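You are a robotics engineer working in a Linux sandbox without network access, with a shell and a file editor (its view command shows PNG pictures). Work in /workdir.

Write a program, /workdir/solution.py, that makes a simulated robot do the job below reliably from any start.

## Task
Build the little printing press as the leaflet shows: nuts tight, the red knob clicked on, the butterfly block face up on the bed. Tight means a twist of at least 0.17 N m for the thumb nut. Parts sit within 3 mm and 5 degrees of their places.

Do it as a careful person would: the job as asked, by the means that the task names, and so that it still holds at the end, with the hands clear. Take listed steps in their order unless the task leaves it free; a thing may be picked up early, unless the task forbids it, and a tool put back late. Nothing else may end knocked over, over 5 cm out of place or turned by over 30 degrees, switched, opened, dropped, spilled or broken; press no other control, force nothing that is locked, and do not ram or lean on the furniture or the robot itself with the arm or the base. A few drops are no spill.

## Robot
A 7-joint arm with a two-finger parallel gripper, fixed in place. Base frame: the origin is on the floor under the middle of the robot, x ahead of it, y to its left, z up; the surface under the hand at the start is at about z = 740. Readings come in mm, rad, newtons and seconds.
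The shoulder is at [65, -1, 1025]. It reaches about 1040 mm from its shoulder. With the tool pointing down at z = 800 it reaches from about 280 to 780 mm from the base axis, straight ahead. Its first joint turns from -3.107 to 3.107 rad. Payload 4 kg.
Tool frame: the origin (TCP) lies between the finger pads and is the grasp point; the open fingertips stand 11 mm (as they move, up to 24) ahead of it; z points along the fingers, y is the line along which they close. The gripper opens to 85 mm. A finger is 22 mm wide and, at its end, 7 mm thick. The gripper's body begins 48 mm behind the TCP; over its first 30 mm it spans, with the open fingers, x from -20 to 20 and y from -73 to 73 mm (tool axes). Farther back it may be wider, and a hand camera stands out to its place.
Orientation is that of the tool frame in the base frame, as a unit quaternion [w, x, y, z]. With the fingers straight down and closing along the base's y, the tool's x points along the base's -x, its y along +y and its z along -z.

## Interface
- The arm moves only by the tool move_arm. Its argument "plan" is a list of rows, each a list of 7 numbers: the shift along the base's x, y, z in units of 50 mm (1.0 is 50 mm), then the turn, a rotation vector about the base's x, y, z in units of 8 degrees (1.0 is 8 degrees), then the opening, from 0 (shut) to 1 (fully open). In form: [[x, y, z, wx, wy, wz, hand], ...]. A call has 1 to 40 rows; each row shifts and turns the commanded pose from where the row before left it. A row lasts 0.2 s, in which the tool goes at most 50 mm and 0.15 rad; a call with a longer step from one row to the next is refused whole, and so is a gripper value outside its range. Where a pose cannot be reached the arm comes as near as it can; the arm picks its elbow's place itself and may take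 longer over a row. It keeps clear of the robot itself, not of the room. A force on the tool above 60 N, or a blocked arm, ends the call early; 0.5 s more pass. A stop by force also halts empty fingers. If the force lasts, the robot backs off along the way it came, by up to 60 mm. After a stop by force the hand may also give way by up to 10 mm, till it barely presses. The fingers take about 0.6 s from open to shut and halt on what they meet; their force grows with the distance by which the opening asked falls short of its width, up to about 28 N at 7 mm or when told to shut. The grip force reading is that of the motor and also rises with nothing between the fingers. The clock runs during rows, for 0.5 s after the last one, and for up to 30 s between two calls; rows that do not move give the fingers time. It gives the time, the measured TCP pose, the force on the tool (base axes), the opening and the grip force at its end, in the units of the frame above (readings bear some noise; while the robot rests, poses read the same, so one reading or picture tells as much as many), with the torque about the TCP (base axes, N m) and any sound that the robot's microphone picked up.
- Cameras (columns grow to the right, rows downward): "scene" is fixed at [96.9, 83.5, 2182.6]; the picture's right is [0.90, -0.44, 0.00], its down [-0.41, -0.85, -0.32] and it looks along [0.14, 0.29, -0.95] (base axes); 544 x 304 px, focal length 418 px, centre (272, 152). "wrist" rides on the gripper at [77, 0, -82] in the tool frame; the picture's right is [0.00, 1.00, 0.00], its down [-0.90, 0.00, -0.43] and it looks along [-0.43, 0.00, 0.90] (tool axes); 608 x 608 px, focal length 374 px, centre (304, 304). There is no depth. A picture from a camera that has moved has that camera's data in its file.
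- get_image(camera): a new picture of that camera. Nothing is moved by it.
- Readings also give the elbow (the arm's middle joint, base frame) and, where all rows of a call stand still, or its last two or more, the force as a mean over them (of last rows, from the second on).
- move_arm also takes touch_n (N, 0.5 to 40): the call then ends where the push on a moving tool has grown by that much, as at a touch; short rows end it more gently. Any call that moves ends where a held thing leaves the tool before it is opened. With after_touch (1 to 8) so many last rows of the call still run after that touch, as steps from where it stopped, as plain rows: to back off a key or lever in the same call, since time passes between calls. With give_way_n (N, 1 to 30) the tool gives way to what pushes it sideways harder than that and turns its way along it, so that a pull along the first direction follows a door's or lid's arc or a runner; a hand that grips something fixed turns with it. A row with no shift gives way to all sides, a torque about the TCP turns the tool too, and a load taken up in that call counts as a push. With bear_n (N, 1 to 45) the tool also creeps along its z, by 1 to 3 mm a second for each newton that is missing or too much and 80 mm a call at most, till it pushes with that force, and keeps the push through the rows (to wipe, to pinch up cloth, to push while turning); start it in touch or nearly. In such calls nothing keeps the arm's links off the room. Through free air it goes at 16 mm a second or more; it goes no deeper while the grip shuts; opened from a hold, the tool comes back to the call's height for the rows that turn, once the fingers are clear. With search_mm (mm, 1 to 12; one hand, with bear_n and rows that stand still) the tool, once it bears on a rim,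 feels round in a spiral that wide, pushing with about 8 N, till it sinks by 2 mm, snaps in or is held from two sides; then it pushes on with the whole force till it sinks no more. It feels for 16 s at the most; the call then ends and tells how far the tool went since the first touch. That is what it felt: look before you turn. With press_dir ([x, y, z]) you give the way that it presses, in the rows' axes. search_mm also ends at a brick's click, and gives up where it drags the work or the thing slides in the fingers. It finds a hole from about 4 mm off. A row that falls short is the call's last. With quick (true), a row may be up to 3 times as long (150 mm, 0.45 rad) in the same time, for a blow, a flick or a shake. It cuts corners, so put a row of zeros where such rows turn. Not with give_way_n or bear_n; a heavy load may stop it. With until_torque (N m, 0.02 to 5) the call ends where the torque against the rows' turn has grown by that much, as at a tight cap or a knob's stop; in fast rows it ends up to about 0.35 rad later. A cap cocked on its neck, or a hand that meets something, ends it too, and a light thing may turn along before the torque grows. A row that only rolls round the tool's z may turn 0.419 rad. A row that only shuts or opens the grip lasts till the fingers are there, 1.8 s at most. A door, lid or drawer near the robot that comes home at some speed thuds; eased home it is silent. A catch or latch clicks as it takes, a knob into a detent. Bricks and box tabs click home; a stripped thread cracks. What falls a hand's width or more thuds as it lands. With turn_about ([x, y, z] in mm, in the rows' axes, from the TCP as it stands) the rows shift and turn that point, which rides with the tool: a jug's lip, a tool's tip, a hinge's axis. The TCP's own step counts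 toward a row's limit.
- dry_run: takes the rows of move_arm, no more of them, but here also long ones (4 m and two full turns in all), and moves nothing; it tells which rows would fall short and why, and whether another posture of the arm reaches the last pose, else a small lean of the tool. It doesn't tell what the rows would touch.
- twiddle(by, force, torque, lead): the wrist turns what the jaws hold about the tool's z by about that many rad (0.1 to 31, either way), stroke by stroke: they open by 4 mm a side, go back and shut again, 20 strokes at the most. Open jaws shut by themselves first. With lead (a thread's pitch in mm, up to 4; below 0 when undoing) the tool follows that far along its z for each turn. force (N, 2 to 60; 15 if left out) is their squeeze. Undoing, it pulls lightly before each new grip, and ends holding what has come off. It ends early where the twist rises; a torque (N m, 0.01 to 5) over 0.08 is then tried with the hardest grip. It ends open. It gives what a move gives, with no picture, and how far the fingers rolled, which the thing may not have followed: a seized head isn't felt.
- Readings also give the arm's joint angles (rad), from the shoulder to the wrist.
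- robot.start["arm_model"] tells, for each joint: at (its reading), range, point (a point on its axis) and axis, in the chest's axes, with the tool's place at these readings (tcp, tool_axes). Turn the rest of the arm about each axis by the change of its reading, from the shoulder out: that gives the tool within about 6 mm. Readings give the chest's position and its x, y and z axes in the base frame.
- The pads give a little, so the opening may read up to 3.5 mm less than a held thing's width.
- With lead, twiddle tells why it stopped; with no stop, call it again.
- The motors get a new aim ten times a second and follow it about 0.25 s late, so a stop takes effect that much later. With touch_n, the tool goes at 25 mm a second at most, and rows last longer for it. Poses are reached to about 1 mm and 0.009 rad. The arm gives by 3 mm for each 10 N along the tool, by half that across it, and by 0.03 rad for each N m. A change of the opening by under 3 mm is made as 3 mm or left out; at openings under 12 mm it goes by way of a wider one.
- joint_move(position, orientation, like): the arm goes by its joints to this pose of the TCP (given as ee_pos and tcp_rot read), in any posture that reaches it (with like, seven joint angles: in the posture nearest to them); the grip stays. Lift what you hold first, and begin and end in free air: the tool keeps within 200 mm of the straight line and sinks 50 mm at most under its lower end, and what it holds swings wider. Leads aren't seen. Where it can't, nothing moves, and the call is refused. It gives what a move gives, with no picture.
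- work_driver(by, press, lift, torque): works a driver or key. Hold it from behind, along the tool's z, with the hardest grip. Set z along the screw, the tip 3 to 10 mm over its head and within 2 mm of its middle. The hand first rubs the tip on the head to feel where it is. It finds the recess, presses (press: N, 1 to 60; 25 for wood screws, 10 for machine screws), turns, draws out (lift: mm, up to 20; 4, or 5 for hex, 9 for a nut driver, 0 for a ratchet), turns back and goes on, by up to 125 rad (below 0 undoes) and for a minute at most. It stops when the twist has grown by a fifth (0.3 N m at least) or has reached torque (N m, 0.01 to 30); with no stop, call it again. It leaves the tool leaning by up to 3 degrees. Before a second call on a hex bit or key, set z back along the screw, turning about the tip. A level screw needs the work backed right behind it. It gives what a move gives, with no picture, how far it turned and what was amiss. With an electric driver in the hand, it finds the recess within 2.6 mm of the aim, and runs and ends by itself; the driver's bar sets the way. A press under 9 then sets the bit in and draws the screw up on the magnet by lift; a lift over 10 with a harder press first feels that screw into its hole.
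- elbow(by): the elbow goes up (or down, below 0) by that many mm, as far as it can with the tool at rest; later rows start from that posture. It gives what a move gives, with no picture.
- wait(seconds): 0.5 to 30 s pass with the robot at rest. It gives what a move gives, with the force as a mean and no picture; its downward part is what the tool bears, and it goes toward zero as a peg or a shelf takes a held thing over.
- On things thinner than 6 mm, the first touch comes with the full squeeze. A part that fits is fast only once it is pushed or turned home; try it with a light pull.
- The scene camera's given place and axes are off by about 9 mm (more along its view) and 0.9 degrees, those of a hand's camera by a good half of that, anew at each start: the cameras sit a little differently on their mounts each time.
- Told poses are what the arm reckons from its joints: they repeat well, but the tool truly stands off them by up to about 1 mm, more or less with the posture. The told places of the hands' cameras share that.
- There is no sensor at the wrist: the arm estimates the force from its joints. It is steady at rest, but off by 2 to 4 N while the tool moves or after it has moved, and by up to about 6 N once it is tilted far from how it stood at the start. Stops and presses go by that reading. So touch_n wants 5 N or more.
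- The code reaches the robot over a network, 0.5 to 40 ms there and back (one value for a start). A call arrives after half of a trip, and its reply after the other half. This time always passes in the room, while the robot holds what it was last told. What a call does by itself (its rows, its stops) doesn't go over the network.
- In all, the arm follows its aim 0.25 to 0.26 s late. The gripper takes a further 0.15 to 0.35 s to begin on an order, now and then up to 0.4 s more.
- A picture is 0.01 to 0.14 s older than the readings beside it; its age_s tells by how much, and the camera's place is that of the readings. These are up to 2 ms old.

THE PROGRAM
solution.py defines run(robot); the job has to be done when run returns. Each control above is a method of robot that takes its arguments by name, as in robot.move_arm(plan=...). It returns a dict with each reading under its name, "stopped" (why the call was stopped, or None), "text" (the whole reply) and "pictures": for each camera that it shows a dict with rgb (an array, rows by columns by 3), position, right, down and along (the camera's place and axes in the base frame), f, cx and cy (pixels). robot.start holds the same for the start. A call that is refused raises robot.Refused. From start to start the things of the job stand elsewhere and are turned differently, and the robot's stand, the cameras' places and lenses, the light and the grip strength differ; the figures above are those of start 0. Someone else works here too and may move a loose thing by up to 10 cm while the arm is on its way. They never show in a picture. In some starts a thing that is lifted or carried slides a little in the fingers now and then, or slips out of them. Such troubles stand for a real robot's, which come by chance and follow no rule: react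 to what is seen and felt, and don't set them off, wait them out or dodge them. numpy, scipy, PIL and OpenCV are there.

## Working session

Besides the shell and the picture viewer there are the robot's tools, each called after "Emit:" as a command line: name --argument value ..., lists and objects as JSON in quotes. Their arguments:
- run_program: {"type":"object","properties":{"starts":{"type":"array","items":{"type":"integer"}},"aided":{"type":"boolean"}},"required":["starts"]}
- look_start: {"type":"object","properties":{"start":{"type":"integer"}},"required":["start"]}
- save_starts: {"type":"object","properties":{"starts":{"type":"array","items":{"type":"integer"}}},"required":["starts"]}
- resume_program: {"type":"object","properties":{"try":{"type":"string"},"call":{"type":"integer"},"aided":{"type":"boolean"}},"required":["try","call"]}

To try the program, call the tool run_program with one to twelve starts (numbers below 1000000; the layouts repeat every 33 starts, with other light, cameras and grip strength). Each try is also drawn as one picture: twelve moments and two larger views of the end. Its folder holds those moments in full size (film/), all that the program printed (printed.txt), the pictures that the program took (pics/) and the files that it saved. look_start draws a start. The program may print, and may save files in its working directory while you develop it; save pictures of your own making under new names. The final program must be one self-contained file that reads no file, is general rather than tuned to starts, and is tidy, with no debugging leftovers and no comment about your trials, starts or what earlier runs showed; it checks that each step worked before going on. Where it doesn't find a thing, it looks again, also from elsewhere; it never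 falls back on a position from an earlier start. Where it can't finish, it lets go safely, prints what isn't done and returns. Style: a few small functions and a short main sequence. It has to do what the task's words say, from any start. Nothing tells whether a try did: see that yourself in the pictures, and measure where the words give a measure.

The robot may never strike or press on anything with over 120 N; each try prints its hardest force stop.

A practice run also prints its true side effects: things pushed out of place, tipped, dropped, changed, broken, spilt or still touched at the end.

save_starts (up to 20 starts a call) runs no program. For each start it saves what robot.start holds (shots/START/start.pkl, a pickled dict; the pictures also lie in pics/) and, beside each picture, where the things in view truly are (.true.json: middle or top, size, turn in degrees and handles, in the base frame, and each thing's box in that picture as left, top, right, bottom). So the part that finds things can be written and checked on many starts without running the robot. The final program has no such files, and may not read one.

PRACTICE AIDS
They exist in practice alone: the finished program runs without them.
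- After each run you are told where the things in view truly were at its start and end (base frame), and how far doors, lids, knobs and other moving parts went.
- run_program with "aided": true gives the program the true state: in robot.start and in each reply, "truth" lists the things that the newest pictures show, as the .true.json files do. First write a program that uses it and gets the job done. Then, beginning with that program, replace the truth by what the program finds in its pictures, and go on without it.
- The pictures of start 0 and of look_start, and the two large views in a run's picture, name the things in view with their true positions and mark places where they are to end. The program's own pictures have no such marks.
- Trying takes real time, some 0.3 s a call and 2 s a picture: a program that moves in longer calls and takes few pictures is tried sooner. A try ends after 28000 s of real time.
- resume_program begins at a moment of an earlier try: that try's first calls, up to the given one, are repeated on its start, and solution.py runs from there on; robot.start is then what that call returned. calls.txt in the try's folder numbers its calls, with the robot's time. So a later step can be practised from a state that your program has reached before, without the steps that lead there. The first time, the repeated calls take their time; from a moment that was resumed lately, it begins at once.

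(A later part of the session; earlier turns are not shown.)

```bash
cd /workdir && wc -l src/*.py && cat final.sh && cat build.sh
```

```text
  161 src/10_geometry.py
  136 src/20_parts.py
  146 src/30_arm.py
  134 src/40_fit.py
  171 src/45_detect.py
  162 src/50_cell.py
  162 src/60_plan.py
  379 src/70_skills.py
   53 src/80_main.py
 1504 total
#!/bin/bash
# final.sh -> solution.py without the development notes
cd /workdir
python - <<'PY'
import glob,re
s="\n\n".join(open(f).read().strip("\n")+"\n" for f in sorted(glob.glob("src/*.py")))
s="".join(l for l in s.splitlines(True) if not re.match(r"\s*(note|save_state)\(",l))
compile(s,"solution.py","exec")
open("solution.py","w").write(s)
PY
#!/bin/bash
# build.sh [dev main file] [python assignments]  -> solution.py
cd /workdir
python - "$@" <<'PY'
import sys,glob
s="\n\n".join(open(f).read().strip("\n")+"\n" for f in sorted(glob.glob("src/*.py")))
if len(sys.argv)>1:
    s+=open("dev/hook.py").read()+"\nSTATE=None\nLAST=15\n"
    for a in sys.argv[2:]:
        if a.startswith("resume="):
            import pickle,base64
            folder,step=a[7:].split(":")
            st=[x for x in pickle.load(open(glob.glob(f"runs/{folder}*/log.pkl")[0],"rb"))["states"] if x["step"]==eval(step)][-1]
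            print("resume at call",st["n"]); s+=f"STATE={base64.b64encode(pickle.dumps(st))!r}\n"
        else: s+=a+"\n"
    s+=open(sys.argv[1]).read()
open("solution.py","w").write(s)
PY
Base plate stands on feet (z3.7..15.3); cradles 16 high at x 200,-260,341; bearing model refined; strokes int8 (271 MB peak). dev/end.py RUN = true end offsets; dev/m_drop.py = drop test; real slides ~2.3mm down or ~10deg
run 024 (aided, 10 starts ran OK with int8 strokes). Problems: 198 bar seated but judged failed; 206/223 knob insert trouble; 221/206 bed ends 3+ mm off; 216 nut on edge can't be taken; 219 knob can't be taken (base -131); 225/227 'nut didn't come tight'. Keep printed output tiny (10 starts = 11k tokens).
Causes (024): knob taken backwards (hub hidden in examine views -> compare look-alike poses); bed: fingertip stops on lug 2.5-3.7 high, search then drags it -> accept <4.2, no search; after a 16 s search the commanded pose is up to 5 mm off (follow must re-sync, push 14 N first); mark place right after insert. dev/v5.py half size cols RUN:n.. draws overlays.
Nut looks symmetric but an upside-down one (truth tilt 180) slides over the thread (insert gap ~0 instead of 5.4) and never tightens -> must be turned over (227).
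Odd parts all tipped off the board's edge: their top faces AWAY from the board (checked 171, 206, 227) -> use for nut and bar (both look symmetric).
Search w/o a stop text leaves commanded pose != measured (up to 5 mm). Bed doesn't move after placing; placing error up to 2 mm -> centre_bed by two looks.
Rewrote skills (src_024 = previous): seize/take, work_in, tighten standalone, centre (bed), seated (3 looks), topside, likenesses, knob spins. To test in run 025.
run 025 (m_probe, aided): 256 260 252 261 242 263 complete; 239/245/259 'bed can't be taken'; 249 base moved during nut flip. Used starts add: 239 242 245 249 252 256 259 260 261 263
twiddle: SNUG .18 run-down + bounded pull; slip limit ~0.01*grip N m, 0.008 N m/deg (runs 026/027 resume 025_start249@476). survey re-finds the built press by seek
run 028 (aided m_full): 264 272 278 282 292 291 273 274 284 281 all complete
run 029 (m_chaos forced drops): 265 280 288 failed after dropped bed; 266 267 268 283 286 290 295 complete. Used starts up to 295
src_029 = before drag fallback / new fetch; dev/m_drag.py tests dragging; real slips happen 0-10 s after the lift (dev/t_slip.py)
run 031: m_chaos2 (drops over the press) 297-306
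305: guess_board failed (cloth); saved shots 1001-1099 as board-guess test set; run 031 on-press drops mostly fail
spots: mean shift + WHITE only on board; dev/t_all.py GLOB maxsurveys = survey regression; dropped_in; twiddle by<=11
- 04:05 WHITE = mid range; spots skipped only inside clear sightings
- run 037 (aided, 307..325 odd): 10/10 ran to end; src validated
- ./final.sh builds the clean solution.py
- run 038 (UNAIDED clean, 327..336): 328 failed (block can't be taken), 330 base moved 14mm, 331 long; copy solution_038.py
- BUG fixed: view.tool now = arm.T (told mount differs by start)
```

```bash
cd /workdir && cat src/10_geometry.py src/20_parts.py
```

```text
"""Builds the little printing press.

The hand camera finds the board, the base and the parts by fitting their shapes to the edges in its pictures. Each step
of the leaflet then takes a part, turns it upright if need be, puts it in by sight and touch, and looks at the result.
After a mishap the table is looked over again and the step is repeated. The main sequence is at the end of this file.
"""
from contextlib import suppress
from functools import cached_property, lru_cache
from itertools import islice, product

import cv2
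import numpy as np
from numpy.linalg import inv, norm
from scipy.spatial import ConvexHull
from scipy.spatial.transform import Rotation

# ---------------------------------------------------------------- geometry (mm, degrees, 4 x 4 poses)

X, Y, Z = np.eye(3)


def unit(v):
    return v / np.maximum(norm(v, axis=-1, keepdims=True), 1e-9)


def pose(at=(0, 0, 0), turn=(0, 0, 0)):
    """A pose from a place and a rotation vector or a rotation matrix."""
    T = np.eye(4)
    T[:3, :3] = turn if np.ndim(turn) == 2 else cv2.Rodrigues(np.radians(np.array(turn, float)))[0]
    T[:3, 3] = at
    return T


def axes(at, y, z):
    return pose(at, np.array([np.cross(y, z), y, z]).T)


def apply(T, points):
    return np.asarray(points, float) @ T[:3, :3].T + T[:3, 3]


def rotvec(T):
    return Rotation.from_matrix(T[:3, :3]).as_rotvec(degrees=True)


def offset(A, B):
    """The shift and the turn that take pose A to pose B."""
    return np.r_[B[:3, 3] - A[:3, 3], rotvec(B @ inv(A))]


def apart(A, B):
    return norm(A[:3, 3] - B[:3, 3])


def nudge(T, step):
    """The pose shifted, and turned about its own place, by a step such as `offset` gives."""
    return pose(T[:3, 3] + step[:3], pose(turn=step[3:])[:3, :3] @ T[:3, :3])


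def heading(v):
    return np.degrees(np.arctan2(v[1], v[0]))


def angle(a, b):
    return np.degrees(np.arctan2(norm(np.cross(a, b)), a @ b))


def swing(a, b):
    """The shortest turn that takes direction a to direction b."""
    return unit(np.cross(a, b) + 1e-7 * np.cross(a, (1, 2, 0))) * angle(a, b)


def box(x, y, z):
    """Corners of a box; each side is a (from, to) pair or a centred length."""
    return np.array(list(product(*[s if np.ndim(s) else (-s / 2, s / 2) for s in (x, y, z)])), float)


def ring(diameter, z, at=(0, 0), sides=32):
    a = np.arange(sides) * 2 * np.pi / sides
    return np.c_[at[0] + diameter / 2 * np.cos(a), at[1] + diameter / 2 * np.sin(a), np.full(sides, z)]


def rod(diameter, z0, z1, at=(0, 0), sides=32):
    return np.r_[ring(diameter, z0, at, sides), ring(diameter, z1, at, sides)]


def shaft(diameter, x0, x1):
    return rod(diameter, x0, x1)[:, ::-1]


class Shape:
    """A union of convex solids with closed lines drawn on them, and points along all its edges."""

    def __init__(self, solids, lines=(), spacing=2.0):
        self.solids, self.corners, self.planes = solids, np.concatenate(solids), []
        edges = [(a, b, n, n, 0) for line, n in lines for a, b in zip(line, np.roll(line, 1, 0))]
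        for corners in solids:
            hull = ConvexHull(corners)
            self.planes.append(np.unique(hull.equations.round(5) + 0.0, axis=0))
            for i, (face, others) in enumerate(zip(hull.simplices, hull.neighbors)):
                for k, j in enumerate(others):
                    m, n = hull.equations[[i, j], :3]
                    if i < j and m @ n < 0.9999:
                        edges.append((corners[face[k - 1]], corners[face[k - 2]], m, n, 1))
        rows = []
        for a, b, m, n, solid in edges:
            count = int(np.ceil(norm(b - a) / spacing))
            rows += [np.r_[a + (b - a) * (k + 0.5) / count, (b - a) / count, m, n, solid] for k in range(count)]
        points, steps, left, right, solid = np.split(np.array(rows), (3, 6, 9, 12), axis=1)
        drawn, corner = solid[:, 0] == 0, (left * right).sum(1) < 0.8
        around = (left + right, left - right, right - left)
        filled = np.array([self.distance(points + 0.2 * unit(d)) < 0 for d in around])
        keep = drawn | ~filled.any(0) | (corner & (filled.sum(0) == 2) & ~filled[0])
        self.points, self.steps, self.left, self.right = points[keep], steps[keep], left[keep], right[keep]
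        self.sharp = (drawn | corner)[keep]
        sparse = points[np.unique((points / 3).round(), axis=0, return_index=True)[1]]
        self.probes = np.r_[self.corners, sparse, [corners.mean(0) for corners in solids]]
        self.low, self.high = self.corners.min(0), self.corners.max(0)

    def distance(self, points):
        return np.min([(points @ p[:, :3].T + p[:, 3]).max(1) for p in self.planes], axis=0)

    def crossings(self, points, rays):
        """For each solid, after how many of their lengths the rays from the points enter it and leave it."""
        for p in self.planes:
            slope = rays @ p[:, :3].T + 1e-9
            t = -(points @ p[:, :3].T + p[:, 3] + 0.15) / slope
            yield np.where(slope < 0, t, 0).max(1, initial=0), np.where(slope > 0, t, 1).min(1, initial=1)

    def hides(self, points, eye):
        return np.any([enter < leave for enter, leave in self.crossings(points, eye - points)], axis=0)

    def edges(self, eye):
        """Which edge points show from the eye."""
        a, b = (((eye - self.points) * n).sum(1) > 0 for n in (self.left, self.right))
        index = np.flatnonzero((a != b) | (self.sharp & a & b))
        return index[~self.hides(self.points[index], eye)]


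def clearance(shape, T, obstacles, enough=12.0):
    """The least gap between a shape and some (shape, pose) obstacles, counted up to `enough`."""
    gap = enough
    for other, U in obstacles:
        for a, b, M in ((shape, other, inv(U) @ T), (other, shape, inv(T) @ U)):
            points = apply(M, a.probes)
            points = points[((points > b.low - gap) & (points < b.high + gap)).all(1)]
            if len(points):
                gap = min(gap, b.distance(points).min())
    return gap


def relief(points, obstacles, ceiling=900.0):
    """The points, set down from the ceiling on whatever lies under them."""
    above = points.reshape(-1, 3) * (1, 1, 0) + Z * ceiling
    fall = np.ones(len(above))
    for shape, T in obstacles:
        corners = apply(T, shape.corners)
        near = ((above > corners.min(0)) & (above < corners.max(0)))[:, :2].all(1)
        for enter, leave in shape.crossings(apply(inv(T), above[near]), -ceiling * T[2, :3]):
            fall[near] = np.minimum(fall[near], np.where(enter < leave, enter, 1))
    return (above - ceiling * fall[:, None] * Z).reshape(points.shape)
# ---------------------------------------------------------------- the hand and the parts

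SIDES = (-1, 1)
BOARD_TOP = 749.0
MOUNT = pose((77, 0, -81.8), Rotation.from_matrix([[0, -0.9028, -0.43], [1, 0, 0], [0, -0.43, 0.9028]]).as_matrix())


def fingertip(opening):
    """How far the fingertips stand ahead of the TCP."""
    return np.sqrt(57.15 ** 2 - (opening / 2 - 4.9) ** 2) - 32


@lru_cache(None)
def jaws(opening):
    """The fingers and the palm: what the camera sees of the hand."""
    t, h = fingertip(opening), opening / 2
    finger = [box(22, (h, h + 7.5), (t - 38, t)), box(16, (h + 7, h + 13), (t - 45, t - 7)),
              box(28, (h, h + 13), (t - 52, t - 38)),
              np.r_[box(18, (h + 13, h + 31), (t - 58, t - 43)), box(18, (54, 70), (-96, -80))],
              np.r_[box(39, (h - 2, h + 12), (t - 56, t - 50)), box(39, (8, 18), (-86, -78))]]
    palm = np.r_[box(34, 30, (-49, -48)), box(34, 86, (-105, -75))]
    return Shape(finger + [solid * (1, -1, 1) for solid in finger] + [palm], spacing=50)


@lru_cache(None)
def hand(opening):
    """The whole hand with its wrist and camera: what has to stay clear of things."""
    return Shape(jaws(opening).solids + [rod(84, -320, -104, sides=8), box((-57, -30), 44, (-123, -83)),
                                         box((60, 105), 44, (-118, -78)), box((0, 80), 104, (-176, -147))], spacing=3)


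def grasp(point, closing, approach, width, depth):
    """The tool's pose with the fingertips `depth` past the point."""
    return axes(point + approach * (depth - fingertip(width)), closing, approach)


def leaning(towards, degrees):
    """A way down that leans by so much."""
    return np.sin(np.radians(degrees)) * towards - np.cos(np.radians(degrees)) * Z


def holes(diameter, height, places):
    return [(ring(diameter, s * height / 2, at), s * Z) for s in SIDES for at in places]


class Kind:
    """A kind of part. Its own z is up, as it sits in the press.

    grip, grasps: the width and the grasps that put it in place; pinches: (point, closing axis, width) for moving it;
    rests: directions that may point up; turns: axes of half turns that leave it as it was; axis: that of a round part;
    spins: the turns about that axis with which it may go in; entry: the length of its way into its place;
    seat: how much of that may be left where it counts as in; tips: a lean from which it settles upright by itself.
    """

    def __init__(self, name, shape, colours, rests, grip=0, grasps=(), pinches=(), turns=(), axis=None,
                 spins=(), entry=0, seat=4, tips=0):
        self.name, self.shape, self.colours, self.grip, self.axis = name, shape, colours, grip, axis
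        self.entry, self.seat, self.tips = entry, seat, tips
        self.grasps = [g @ pose(turn=Z * a) for g in grasps for a in (0, 180)]
        self.pinches, self.rests = pinches, unit(np.array(rests, float))
        self.turns = [np.eye(4)] + [pose(turn=t * 180) for t in turns]
        self.spins = [pose(turn=axis * a) for a in spins] or [T for T in self.turns if T[2, 2] > 0]
        extent = shape.high - shape.low
        self.size = norm(extent)
        self.likenesses = [pose(turn=R) for R in Rotation.create_group("O").as_matrix()
                           if np.allclose(abs(R) @ extent, extent, atol=3)]


# Ranges of log(red / green), log(green / blue) and log(brightness), each counted from the colour of the board.
TEAL, NAVY = ((-2, -0.22), (-0.32, 0.1), (-4, 1)), ((-2, -0.22), (-2, -0.33), (-4, 1))
BLUE, RED = ((-2, -0.25), (-0.6, -0.2), (-4, 1)), ((0.3, 3), (-0.5, 0.15), (-4, 1))
BRASS, WHITE = ((-0.2, 0.32), (0.25, 3), (-4, 1)), ((-0.2, -0.04), (-0.4, -0.12), (-0.45, 1))
STEEL, BLACK = ((-0.2, -0.03), (-0.3, -0.06), (-1.3, -0.1)), ((-0.2, -0.03), (-0.3, -0.08), (-4, -0.45))

WING = [(0, 3), (4, 6.6), (10, 12), (16, 14.2), (19.2, 13.5), (19.9, 10.5), (16.6, 4.2), (11.6, 0), (10, -1.2),
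        (12.4, -3), (13.2, -6.5), (11.7, -10.8), (7, -12.8), (3, -11.3), (0.8, -7)]
BUTTERFLY = np.array([(x, y, 5) for x, y in WING] + [(-x, y, 5) for x, y in WING[:0:-1]])
POSTS = [(44.5 * a, 25 * b) for a in SIDES for b in SIDES]
O, OVER, ROUND = np.zeros(3), pose(turn=X * 180), [pose(turn=Z * a)[:3, 0] for a in range(0, 180, 15)]
PANELS = [(np.array([(x, y, 0), (x + 100.7, y, 0), (x + 100.7, y + 86, 0), (x, y + 86, 0)]), Z)
          for x, y in ((-201.4, 15), (-100.7, 101), (0, 15), (100.7, 101))]

TABLE = Shape([box(3000, 3000, (-100, -9))], spacing=500)
BOARD = Shape([box(780, 330, (-9, 0))], spacing=4)
CRADLES = Shape([box((x - w, x + w), (-107, -63), (0, 16)) for x, w in ((200, 30), (-260, 30), (341, 15))], spacing=4)
LEAFLET = Shape([box(420, (6, 303), (-12, 0))], PANELS, spacing=6)
BASE = Kind("base", Shape([box(100, 100, (0, 3.7)), box(159.5, 169.5, (3.7, 15.3))]
                          + [rod(5.8, 15.3, 128, at, 16) for at in POSTS]
                          + [box(71.5, (59.8 * s, 68.2 * s), (15.3, 55.5)) for s in SIDES]
                          + [box((30.3 * a, 35.8 * a), (59.8 * s, 68.2 * s), (55.5, 60.5))
                             for a in SIDES for s in SIDES], spacing=2.5),
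            [BLACK, STEEL], [Z], turns=[Z])
FRAME = Kind("side frame",
             Shape([box(23.6, 71.6, (-46.5, -41.5)), box(13.7, 15, (-41.5, -27.7))]
                   + [box(13.7, (7.5 * s, 35.8 * s), (-41.5, 46.5)) for s in SIDES],
                   holes(7.4, 93, [(0, -25), (0, 25)])),
             [TEAL], [Z, (1, 0, -0.056), (1, 0, 0.2), (1, 0, -0.3), (1, 0, 0.7), (0.4, 0, 1), (0, 0.3, 1), Y, -Z],
             72, [grasp(Z * 46.5, Y, -Z, 72, 18)],
             [(Z * z, Y, 72) for z in (0, 25)] + [(Y * y + Z * z, X, 14) for y in (-22, 22) for z in (0, 25)]
             + [(Z * 36, X, 14)], [Z], entry=113)
DRIVE = Kind("drive roller", Shape([shaft(30, -35.5, 35.5), shaft(13.8, -54, -35.5), shaft(13.8, 35.5, 54),
                                    shaft(8.8, 54, 68.3)]),
             [STEEL], [Z], 30, [grasp(O, Y, -Z, 30, 5.5)], [(O, Y, 30)], axis=X, entry=82)
BED = Kind("bed", Shape([box(57.6, 179.6, 8)], spacing=3),
           [WHITE], [Z, X, (0.3, 0, 1), (0.8, 0, 1), (0, 0.2, 1), (0, 0.45, 1), (0, 0.8, 1), (0.4, 0.4, 1)], 58,
           [grasp(Y * 46.8 * s, X, leaning(-Y * s, 8), 58, 0.8) for s in SIDES],
           [(Y * y, closing, width) for y in (0, -40, 40, -78, 78) for closing, width in ((X, 58), (Z, 8))],
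           [X, Y, Z], entry=5)
ROLLER = Kind("top roller", Shape([shaft(29.6, -35.5, 35.5)] + [shaft(13.8, 35.5 * s, 54 * s) for s in SIDES]),
              [NAVY], [Z], 30, [grasp(O, Y, -Z, 30, 5.5)], [(O, Y, 30)], [Z], axis=X, entry=44)
BEARING = Kind("bearing block",
               Shape([box(13, 13.9, (-10.7, -1.2)), box(15.3, 13.9, (-1.2, 10.7))]
                     + [box((7.65 * s, 10.15 * s), 21.4, (-1.2, 10.7)) for s in SIDES], spacing=1.2),
               [BRASS], [Z, -Z, X, Y, (0.93, 0, 0.36), (0, 0.93, 0.36)], 21, [grasp(Z * 11, X, -Z, 21, 9)],
               [(Z * 4, X, 21), (Z * 4, Y, 22)], [Z], entry=22, tips=12)
BAR = Kind("bridge bar", Shape([box(13.7, 71.8, 10)], holes(7.4, 10, [(0, -25), (0, 25)])),
           [RED], [Z, X, (0.37, 0, 0.93), (0, 0.18, 1)], 14, [grasp(O, X, -Z, 14, 3)],
           [(O, X, 14), (O, Y, 72), (O, Z, 10)], [Z], entry=20, tips=30)
NUT = Kind("thumb nut", Shape([rod(23, -6.5, 6.5)], holes(6.4, 13, [(0, 0)]), 1.5),
           [BRASS], [Z, X, (0.55, 0, 0.84)], 23, [grasp(O, d, -Z, 23, 3.5) for d in ROUND],
           [(O, d, 23) for d in ROUND] + [(O, Z, 13)], axis=Z, spins=range(0, 360, 30), entry=10, seat=7.5, tips=30)
KNOB = Kind("knob", Shape([shaft(43, -8, 8), shaft(20, -13.2, -8)], [(ring(10.6, -13.2)[:, ::-1], -X)]),
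            [RED], [Z, X, -X], 44, [grasp(O, Y, leaning(-X, a), 44, 6) for a in (25, 15, 10, 35)],
            [(O, Y, 44), (Z * 13, X, 16)], axis=X, spins=(0, -20, 20), entry=14, seat=7)
BLOCK = Kind("butterfly block", Shape([box(45.7, 45.7, 10)], [(BUTTERFLY, Z)]),
             [BLUE, BRASS], [Z, -Z], 46, [grasp(Y * -4, X, -Z, 46, 3), grasp(Y * -4, X, leaning(Y, 8), 46, 1.8)],
             [(O, X, 46), (O, Y, 46)])

# The leaflet's steps in their order: a kind and its place in the frame of the base.
STEPS = ([(FRAME, (44.5 * s, 0, 62.5)) for s in SIDES]
         + [(DRIVE, (0, 0, 41)), (BED, (0, 0, 60)), (ROLLER, (0, 0, 79))]
         + [(BEARING, (44.5 * s, 0, 97)) for s in SIDES] + [(BAR, (44.5 * s, 0, 114)) for s in SIDES]
         + [(NUT, (*POSTS[i], 125.5)) for i in (0, 3, 1, 2)]
         + [(KNOB, (68, 0, 41)), (BLOCK, (0, -55, 69))])
```

```bash
cd /workdir && cat src/40_fit.py src/45_detect.py
```

```text
# ---------------------------------------------------------------- fitting shapes to pictures


def sample(image, uv):
    uv = uv.astype(np.float32)
    return cv2.remap(image, uv[..., 0], uv[..., 1], cv2.INTER_LINEAR, borderMode=cv2.BORDER_REPLICATE)


class View:
    """A picture, with the camera's pose put right by `skew`; `free` marks what the hand, at `tool`, leaves clear."""

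    def __init__(self, picture, skew=np.eye(4), tool=None, opening=85):
        self.f, self.centre = picture["f"], np.array([picture["cx"], picture["cy"]]) - 0.5
        turn = Rotation.from_matrix(np.array([picture[k] for k in ("right", "down", "along")]).T)
        self.told = pose(picture["position"], turn.as_matrix())
        self.T, self.tool = self.told @ skew, tool
        self.image = cv2.GaussianBlur(picture["rgb"].astype(np.float32), (0, 0), 0.7)
        self.covers = [] if tool is None else [(jaws(round(opening)), tool)]
        self.free = np.pad(self.beside(self.covers)[4:-4, 4:-4], 4)

    def beside(self, bodies):
        """Which pixels show none of the bodies."""
        clear = np.ones(self.image.shape[:2], np.uint8)
        for shape, T in bodies:
            for solid in shape.solids:
                cv2.fillConvexPoly(clear, cv2.convexHull(np.int32(self.pixels(apply(T, solid)).clip(-9999, 9999))), 0)
        return cv2.erode(clear, np.ones((11, 11)))

    @cached_property
    def strokes(self):
        """For eight directions, how much (in percent) each pixel speaks for or against an edge that runs that way."""
        light = 20 + cv2.blur(self.image.mean(2), (9, 9))[..., None]
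        gx, gy = (cv2.Sobel(self.image, -1, *d) / 8 / light for d in ((1, 0), (0, 1)))
        xx, xy, yy = (gx * gx).sum(2), (gx * gy).sum(2), (gy * gy).sum(2)
        maps = (np.maximum((yy - xx) * np.cos(a) - 2 * xy * np.sin(a), 0) ** 2 / (xx + yy + 1e-9)
                / (xx + yy + 0.06 ** 2) for a in np.arange(8, dtype=np.float32) * np.pi / 4)
        maps = (cv2.GaussianBlur(cv2.dilate(m, np.ones((3, 3))), (0, 0), 1) - 0.3 for m in maps)
        return np.array([np.int8(np.rint(100 * m) * self.free) for m in maps])

    def shows(self, points):
        return sample(self.free, self.pixels(points)) > 0

    def pixels(self, points):
        c = apply(inv(self.T), points)
        return self.centre + self.f * c[..., :2] / np.maximum(c[..., 2:], 1)

    def outline(self, shape, T, covers=()):
        """Which edge points of the shape show in this picture."""
        eye = self.T[:3, 3]
        index = shape.edges(apply(inv(T), eye))
        uv = self.pixels(apply(T, shape.points[index]))
        index = index[((uv > 5) & (uv < np.array(self.image.shape[1::-1]) - 6)).all(1)]
        for other, U in [*self.covers, *covers]:
            index = index[~other.hides(apply(inv(U) @ T, shape.points[index]), apply(inv(U), eye))]
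        return index

    def match(self, points, steps, reach):
        """For edge points: their normals in the picture, the way to the real edge, its strength, their length."""
        uv = self.pixels(points)
        along = self.pixels(points + steps) - uv
        length, along = norm(along, axis=1), unit(along)
        normal = along[:, ::-1] * (1, -1)
        t = np.arange(-np.ceil(2 * reach) - 1.5, np.ceil(2 * reach) + 2, 0.5)
        line = uv[:, None] + t[:, None] * normal[:, None]
        profile = sum(sample(self.image, line + k * along[:, None]) for k in (-1.5, 0, 1.5)) / 3
        g = norm(profile[:, 2:] - profile[:, :-2], axis=2) / (20 + profile.mean((1, 2)))[:, None]
        before, g, after, t = g[:, :-2], g[:, 1:-1], g[:, 2:], t[2:-2]
        strength = g ** 2 / (g ** 2 + 0.08 ** 2) * (g >= after) * (g > before)
        best = np.arange(len(g)), np.argmax(strength * g ** 0.25 * np.exp(-0.5 * (t / reach) ** 2), axis=1)
        fine = (before - after)[best] / np.minimum((before + after - 2 * g)[best], -1e-6)
        return normal, t[best[1]] + 0.25 * np.clip(fine, -1, 1), strength[best], np.minimum(length, 6)


def edge_equations(view, shape, T, index, reach, focus):
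    """How the picture's edges would move with the shape (6 columns) and with the camera on its mount (6 more)."""
    points = apply(T, shape.points[index])
    normal, gap, strength, length = view.match(points, shape.steps[index] @ T[:3, :3].T, reach)
    if focus is not None:
        length *= 0.03 + 1 / (1 + (norm(points - focus, axis=1) / 35) ** 4)
    c = apply(inv(view.T), points)
    g = np.c_[normal, -(normal * c[:, :2]).sum(1) / c[:, 2]] * view.f / c[:, 2:]
    w = g @ view.T[:3, :3].T
    return np.c_[w, np.radians(np.cross(points - T[:3, 3], w)), -g, -np.radians(np.cross(c, g)), gap, strength, length]


def fit(shape, T, views, spread, reaches=(5, 3, 2, 1.5, 1, 1), covers=(), frame=np.eye(4), focus=None, mount=False):
    """Moves the shape onto the pictures' edges; gives its pose and the share of its edges that were found.

    `spread` is how far it may be from T along and about the frame's axes. With `mount` the views are put right too.
    """
    prior, into = T, np.kron(np.eye(2), frame[:3, :3].T) / np.array(spread)[:, None]
    stiff = np.diag(np.r_[np.zeros(6), np.full(6, 1 if mount else 1e12)])
    stiff[:6, :6] = into.T @ into
    for n, reach in enumerate(reaches):
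        if n % 2 == 0:
            shown = [view.outline(shape, T, covers) for view in views]
        rows = [edge_equations(v, shape, T, index, reach, focus) for v, index in zip(views, shown) if len(index)]
        if not rows:
            return T, 0.0
        A, gap, strength, length = np.split(np.concatenate(rows), (12, 13, 14), axis=1)
        x, pull = np.zeros((12, 1)), stiff @ np.r_[offset(T, prior), np.zeros(6)][:, None]
        for _ in range(4):
            w = strength * length / 4 / (1 + ((A @ x - gap) / (0.6 * reach)) ** 2)
            x = np.linalg.solve(A.T @ (A * w) + stiff, A.T @ (w * gap) + pull)
        T = nudge(T, x[:6, 0])
        for view in views if mount else ():
            view.T = view.T @ pose(x[6:9, 0], x[9:, 0])
    return T, float((strength * length * np.exp(-0.5 * (A @ x - gap) ** 2)).sum() / length.sum())


def scan(shape, poses, shifts, views, most=60):
    """How well the pictures' edges bear out each of the poses at each of the shifts."""
    score = np.zeros((len(poses), len(shifts)))
    for view in views:
        moves, (_, rows, columns) = np.float32(shifts @ view.T[:3, :3]).T[:, None], view.strokes.shape
        for row, T in zip(score, poses):
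            index = shape.edges(apply(inv(T), view.T[:3, 3]))
            stride = 1 + len(index) // most
            points, steps = apply(T, shape.points[index[::stride]]), shape.steps[index[::stride]] @ T[:3, :3].T
            along = view.pixels(points + steps) - view.pixels(points)
            way = np.int32(np.round(heading(along.T) / 22.5))[:, None] % 8
            x, y, z = np.float32(apply(inv(view.T), points)).T[..., None] + moves
            u, v = (np.int32(np.clip(view.f * c / np.maximum(z, 1) + float(middle + 0.5), 0, size - 1))
                    for c, middle, size in zip((x, y), view.centre, (columns, rows)))
            length = np.float32(stride * np.minimum(norm(along, axis=1), 12))
            row += length @ view.strokes.ravel()[(way * rows + v) * columns + u]
    return score / (100 * len(views))


def seek(shape, poses, shifts, views, spread, covers=(), most=60, frame=np.eye(4)):
    """The best of the poses and shifts, fitted; and the share of its edges that were found."""
    score = scan(shape, poses, shifts, views, most)
    i, j = np.unravel_index(score.argmax(), score.shape)
    return fit(shape, pose(shifts[j]) @ poses[i], views, spread, (4, 3, 2, 1.5, 1, 1), covers, frame)
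# ---------------------------------------------------------------- finding things in pictures

LOOSE, LEVEL = (5, 5, 3, 5, 5, 8), (5, 5, 0.01, 0.01, 0.01, 5)


class Thing:
    """A part, its pose T and how well it was seen; `place` is its pose in the base's frame, once it is built in."""

    def __init__(self, kind, T, quality=1.0, merit=0.0):
        self.kind, self.T, self.quality, self.merit, self.place = kind, T, quality, merit, None
        self.clear = merit > max(kind.size * 0.8, 35 if quality > 0.6 else 90)


def grid(xs, ys, z):
    return np.stack([*np.meshgrid(xs, ys), np.full((len(ys), len(xs)), z)], -1)


def lattice(x, y, step, levels=(0,)):
    return np.array(list(product(np.arange(-x, x + 0.1, step), np.arange(-y, y + 0.1, step), levels)))


def mosaic(views, maps, points):
    """The mean of the views' maps at these points, over the views that show them."""
    seen = [view.shows(points) for view in views]
    total = sum(sample(image, view.pixels(points)) * s for view, image, s in zip(views, maps, seen))
    return np.float32(total / np.maximum(sum(seen), 1)), np.float32(sum(seen) > 0)


def woodiness(view):
    """How much each pixel looks like pale wood, counted from the grey of the table."""
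    warmth = np.log((view.image[..., 0] + 10) / (view.image[..., 2] + 10))
    table = grid(np.arange(200, 800, 10), np.arange(-300, 800, 10), BOARD_TOP)
    grey = np.percentile(np.r_[0, sample(warmth, view.pixels(table))[view.shows(table)]], 20)
    return np.float32(np.interp(warmth - grey, (0.08, 0.25, 0.7, 0.9), (0, 1, 1, 0)))


def guess_board(views):
    """The board: a wooden oblong on a grey ground, with its long side towards the robot."""
    inside = np.pad(np.ones((31, 76), np.float32), 4)
    around = np.pad(np.zeros((35, 80), np.float32), 2, constant_values=1)
    table = grid(np.arange(-750, 750, 10), np.arange(130, 950, 10), BOARD_TOP)
    maps, found = [woodiness(view) for view in views], []
    for yaw in np.arange(-180, 30, 1.5):
        points, score = apply(pose(turn=Z * yaw), table), 0
        for view, image in zip(views, maps):
            wood, seen, rim, rim_seen = (cv2.matchTemplate(m, k / k.sum(), cv2.TM_CCORR)
                                         for k in (inside, around) for m in mosaic([view], [image], points))
            score += (wood * rim_seen - rim * seen) / (seen + rim_seen + 0.05)
        _, best, _, (i, j) = cv2.minMaxLoc(score)
        found.append((best, pose(points[j + 19, i + 41:i + 43].mean(0), Z * yaw)))
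    return max(found, key=lambda f: f[0])[1]


def find_board(guess, views):
    poses = [guess @ pose(turn=Z * a) for a in np.arange(-5, 5.1, 0.5)]
    return seek(BOARD, poses, lattice(54, 54, 3), views, LEVEL, most=200)[0]


def find_leaflet(board, views):
    """The leaflet leans on its stand behind the board."""
    poses = [board @ pose((0, 240, -9), Z * a) @ pose(turn=X * 61) for a in np.arange(-24, 24.1, 1)]
    return seek(LEAFLET, poses, lattice(141, 33, 3) @ board[:3, :3].T, views, (5, 5, 0.01, 0.3, 0.3, 2), most=300)[0]


def board_colour(board, views):
    points = apply(board, grid(np.arange(-370, 370, 10), np.arange(-150, 150, 10), 0))
    return np.median(np.concatenate([sample(v.image, v.pixels(points))[v.shows(points)] for v in views]), axis=0)


def painted(view, colour, wood):
    """Which pixels have the colour."""
    r, g, b = np.log((view.image + 8) / (wood + 8)).transpose(2, 0, 1)
    channels = (r - g, g - b, (r + g + b) / 3)
    return np.float32(np.all([(low < c) & (c < high) for c, (low, high) in zip(channels, colour)], 0))


def spots(kind, colour, views, wood, area, known=()):
    """The middles of the most marked patches of the colour in the area, a grid of points 2 mm apart."""
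    points = area + Z * min(kind.shape.high[2], 25)
    image, _ = mosaic(views, [painted(view, colour, wood) * view.beside(known) for view in views], points)
    if colour is WHITE:
        image *= area[..., 2] > BOARD_TOP - 1  # The table round the board is white too.
    near, far = (cv2.GaussianBlur(image, (0, 0), kind.size / k, borderType=cv2.BORDER_REPLICATE) for k in (14, 5))
    blobs = near - far
    peaks = (blobs == cv2.dilate(blobs, np.ones((9, 9)))) & (blobs > 0.015)
    for peak, spot in sorted(zip(blobs[peaks], points[peaks]), key=lambda pair: -pair[0])[:14]:
        patch = points[blobs > 0.3 * peak]
        for _ in range(3):
            spot = patch[norm((patch - spot)[:, :2], axis=1) < 0.55 * kind.size].mean(0)
        yield spot


def supports(spot, reach, ground, bodies):
    """The heights at which a thing near the spot may lie or lean."""
    points = spot + lattice(reach, reach, reach / 2)
    tops = np.unique(np.r_[relief(points, ground + bodies), relief(points, ground)][:, 2].round())
    tops = np.union1d(tops[:3], tops[-2:])
    return np.r_[tops, (tops[1:] + tops[:-1]) / 2]


def resting(kind, up, yaw, at):
    """The part's pose when it rests at this point with its direction `up` pointing up."""
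    T = pose(turn=Z * yaw) @ pose(turn=swing(up, Z))
    return pose(at - Z * apply(T, kind.shape.corners)[:, 2].min()) @ T


def upright(kind, T):
    """The same part, described so that first its own z, then its x, points as far up as its symmetry allows."""
    T = max((T @ turn for turn in kind.turns), key=lambda U: U[2, :3] @ (0.5, 0.4, 1))
    if kind.axis is X:
        return T @ pose(turn=X * heading(T[2, [2, 1]] * (1, -1)))
    return T @ pose(turn=Z * heading(T[2])) if kind.axis is Z else T


def sighting(kind, T, quality, views):
    """A fitted part, with a merit that grows with the length of the edges that bear it out."""
    merit = quality ** 2 * scan(kind.shape, [T], O[None], views, 999)[0, 0] * len(views) ** 0.5
    return Thing(kind, upright(kind, T), quality, merit)


def locate(kind, spot, views, ground, bodies):
    """For each way up that such a part may lie near the spot, its likeliest pose."""
    def drawback(view):
        eye = view.T[:3, 3]
        return any(shape.hides(apply(inv(T), [spot]), apply(inv(T), eye))[0] for shape, T in bodies), norm(eye - spot)
    views = sorted((view for view in views if view.shows(spot + box(16, 16, 0)[None]).all()), key=drawback)[:4]
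    reach = min(6 + kind.size / 5, 28)
    shifts = lattice(reach, reach, 2.3, supports(spot, min(kind.size / 3, 20), ground, bodies))
    for up in kind.rests if views else ():
        count = 1 if kind.axis is not None and abs(kind.axis @ up) > 0.99 else int(10 + 0.7 * kind.size)
        poses = [resting(kind, up, 360 * i / count, spot * (1, 1, 0)) for i in range(count)]
        thing = sighting(kind, *seek(kind.shape, poses, shifts, views, LOOSE, bodies), views)
        yield thing
        if thing.clear and kind.size > 100:
            break


def solids(things):
    return [(thing.kind.shape, thing.T) for thing in things]


def choose(sightings, wanted, bodies):
    """The best sightings of the wanted parts, of which no two overlap."""
    chosen = []
    for thing in sorted(sightings, key=lambda thing: -thing.merit):
        if (thing.quality > 0.4 and sum(t.kind is thing.kind for t in chosen) < wanted.count(thing.kind)
                and all(apart(t.T, thing.T) > 11 for t in chosen)
                and clearance(thing.kind.shape, thing.T, bodies + solids(chosen), 0) > -2.5):
            chosen.append(thing)
    return chosen


def find_parts(wanted, views, wood, area, ground, leaflet, known):
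    """Tries the kinds of each colour at the patches of that colour, till all are clearly seen."""
    found, sightings = [], []
    for colour in (TEAL, NAVY, WHITE, RED, BLUE, STEEL, BRASS):
        missing = [k for i, k in enumerate(wanted)
                   if colour in k.colours and wanted[:i].count(k) >= sum(t.kind is k for t in found)]
        if not missing:
            continue
        alike = leaflet + solids(t for t in known + found if colour in t.kind.colours)
        bodies, chosen = solids(known + found), []
        for spot in spots(min(missing, key=lambda k: k.size), colour, views, wood, area, alike):
            sure = solids(found + [thing for thing in chosen if thing.clear])
            if all(shape.distance(apply(inv(T), [spot])) > 3 for shape, T in sure):
                sightings += [t for kind in dict.fromkeys(missing) for t in locate(kind, spot, views, ground, bodies)]
                chosen = choose(sightings, missing, bodies)
            if sum(thing.clear for thing in chosen) == len(missing):
                break
        found += [t for t in choose(sightings, missing, bodies) if t.clear or colour == t.kind.colours[-1]]
    return found
```

```bash
cd /workdir && cat src/50_cell.py
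```

```text
# ---------------------------------------------------------------- the work place

CRUISE = 897.0
CLOSE_IN = (14, 10, 8, 6, 4, 3, 2, 2, 1.5, 1, 1, 1)
# The distances, turns and leans from which the base is looked at to find how the camera sits on its mount.
ROUND_THE_BASE = ((260, -140, 0), (230, -90, -15), (300, -45, 20), (230, 0, -15), (300, 45, 20), (230, 90, -15),
                  (260, 140, 0))


def viewpoint(target, distance, head, lean):
    """The tool's pose that shows the target in the part of the picture that the fingers leave free."""
    camera = down(head, lean) @ MOUNT
    return pose(target - apply(camera, distance * unit(np.array([0, -0.15, 1])))) @ down(head, lean)


class Cell:
    """The arm, its camera, and what is known of the things on the table."""

    def __init__(self, robot):
        self.robot, self.arm, self.skew = robot, Arm(robot), np.eye(4)
        self.board, self.wood, self.base = None, None, None
        self.ground, self.leaflet, self.things = [], [], []
        self.hold = None

    def bodies(self, but=None):
        return solids(thing for thing in [self.base, *self.things] if thing and thing is not but)

    def holds(self):
        return self.arm.reply["opening"] > self.hold.width - 6

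    def loose(self):
        return [thing for thing in self.things if thing.place is None]

    def built(self, at):
        """The part that is built in at this place, if there is one."""
        return next((t for t in self.things if t.place is not None and np.allclose(t.place[:3, 3], at)), None)

    def topside(self, kind, T):
        """A nut or a bar looks the same either way up, so its top is taken to be where it was.

        One that is first seen on its side has tipped off the board, and its top faces away from there.
        """
        at = apply(inv(self.board), T[:3, 3])
        tops = [t.T[:3, 2] for t in self.things
                if t.kind is kind and apart(t.T, T) < 20 and abs(t.T[:3, 2] @ T[:3, 2]) > 0.7]
        top = tops[0] if tops else Z + self.board[:3, :3] @ unit((at - at.clip(BOARD.low, BOARD.high)) * (1, 1, 0)) / 2
        return T @ OVER if kind in (NUT, BAR) and top @ T[:3, 2] < 0 else T

    def room(self, tool, opening, but=None, enough=12.0):
        """The gap between the hand in this pose and everything else."""
        return clearance(hand(round(opening)), tool, self.ground + self.leaflet + self.bodies(but), enough)

    def set_board(self, T):
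        self.board, self.ground = T, [(shape, T) for shape in (TABLE, BOARD, CRADLES)]

    def set_base(self, T):
        for thing in self.things:
            if thing.place is not None:
                thing.T = T @ inv(self.base.T) @ thing.T
        self.base.T = T

    def raised(self, T, level=CRUISE):
        """The pose lifted till the hand and what it holds pass over everything, and drawn in to stay within reach."""
        points = np.r_[hand(0).corners, hand(85).corners]
        if self.hold:
            points = np.r_[points, apply(self.hold.T, self.hold.kind.shape.corners)]
        for _ in range(100):
            T = pose(Z * max(0, level - apply(T, points)[:, 2].min())) @ T
            span, _, flex, _ = posture(T)
            if span < 723.5 and flex < 112:
                break
            T = nudge(T, np.r_[-3 * unit((T[:3, 3] - SHOULDER) * (1, 1, 0)), swing(T[:3, 2], -Z) / 20 * (flex >= 112)])
        return T

    def travel(self, goal, opening=0):
        """Up, over and slowly down; the fingers go to their opening on the way over."""
        arm = self.arm
        if arm.wound():
            with suppress(Trouble):
                arm.follow([self.raised(arm.aim, CRUISE + 90)])
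            arm.unwind(arm.aim)
        if apart(self.raised(arm.aim), arm.aim) > 3:
            arm.follow([self.raised(arm.aim)])
        arm.opening = opening
        over = self.raised(goal)
        arm.follow(arc(arm.aim, over), rest=2 * np.allclose(over, goal))
        if not np.allclose(over, goal):
            arm.follow([goal], step=13, rest=2)

    def snap(self):
        picture = self.robot.get_image(camera="wrist")["pictures"]["wrist"]
        return View(picture, self.skew, self.arm.T, self.arm.reply["opening"])

    def look(self, target, distance, turn=0, lean=0):
        """A picture of the target, from as near the wished turn and lean as the arm gets."""
        choices = product(range(-90, 91, 15), range(-20, 51, 5), (0, 40, 80))
        for dt, dl, dd in sorted(choices, key=lambda d: abs(d[0]) + 2 * abs(d[1]) + d[2]):
            T = viewpoint(target, distance + dd, bearing(target) + turn + dt, lean + dl)
            if reachable(T) and self.room(T, 85, enough=20) >= 20:
                self.travel(T, 85)
                return self.snap()
        raise Trouble("a place can't be looked at")

    def sweep(self, turn):
        """Pictures of the whole board and the table round it."""
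        row = range(-360, 361, 180)
        places = [(x, -100, 0) for x in row] + [(x, 110, 0) for x in row[::-1]]
        return [self.look(apply(self.board, at), 330, turn, 10) for at in places]

    def area(self, things=()):
        """Points on whatever a loose part may lie on."""
        points = apply(self.board, grid(np.arange(-500, 500, 2), np.arange(-204, 280, 2), 0))
        return relief(points, self.ground + solids(things))

    def find_base(self, views):
        seen = [thing for spot in islice(spots(BASE, BLACK, views, self.wood, self.area()[20:190, 90:-90]), 3)
                for thing in locate(BASE, spot, views, self.ground[:2], [])]
        if not seen:
            raise Trouble("the base wasn't found")
        return max(seen, key=lambda thing: thing.merit)

    def explore(self, turn):
        """Finds the board, the base and the leaflet, and how the camera sits on its mount."""
        scene = self.robot.get_image(camera="scene")["pictures"]["scene"]
        self.set_board(guess_board([View(scene), self.snap()]))
        self.arm.unwind(pose(self.arm.T[:3, 3]) @ down(bearing(self.arm.T[:3, 3])))
        views = self.sweep(turn)
        self.set_board(find_board(self.board, views))
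        self.wood, self.leaflet = board_colour(self.board, views), [(LEAFLET, find_leaflet(self.board, views))]
        self.base = self.find_base(views)
        views += [self.look(apply(self.base.T, Z * 60), *how) for how in ROUND_THE_BASE]
        level = resting(BASE, Z, heading(self.base.T[:3, 0]), self.base.T[:3, 3] * (1, 1, 0) + Z * BOARD_TOP)
        self.base.T, quality = fit(BASE.shape, level, views, (20, 20, 0.01, 0.01, 0.01, 10), CLOSE_IN, mount=True)
        note("calibration", round(quality, 2))
        if quality < 0.55:
            raise Trouble("the base wasn't seen well")
        self.skew = inv(views[0].told) @ views[0].T
        self.set_board(find_board(self.board, views[:10]))
        self.leaflet = [(LEAFLET, find_leaflet(self.board, views[:10]))]
        return views

    def take_stock(self, views):
        """Finds the parts that are not yet built in."""
        press = [self.base] + [thing for thing in self.things if thing.place is not None]
        wanted = [kind for kind, at in STEPS if not self.built(at)]
        found = find_parts(wanted, views, self.wood, self.area(press), self.ground, self.leaflet, press)
        self.things = press[1:] + [Thing(thing.kind, self.topside(thing.kind, thing.T)) for thing in found]
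        note("found", len(self.things))

    def survey(self, turn):
        """Finds the press and the loose parts anew, wherever they have got to."""
        views = self.sweep(turn)
        T, quality = fit(BASE.shape, self.base.T, views, LEVEL, covers=self.bodies(self.base))
        if quality < 0.5:
            parts = [apply(t.place, solid) for t in self.things if t.place is not None for solid in t.kind.shape.solids]
            poses = [self.base.T @ pose(turn=Z * a) for a in range(-36, 37, 3)]
            press = Shape(BASE.shape.solids + parts, spacing=4)
            T, quality = seek(press, poses, lattice(111, 111, 3), views, LEVEL, most=120)
        if quality < 0.4:
            raise Trouble("the base wasn't found")
        self.set_base(T)
        self.take_stock(views)
```

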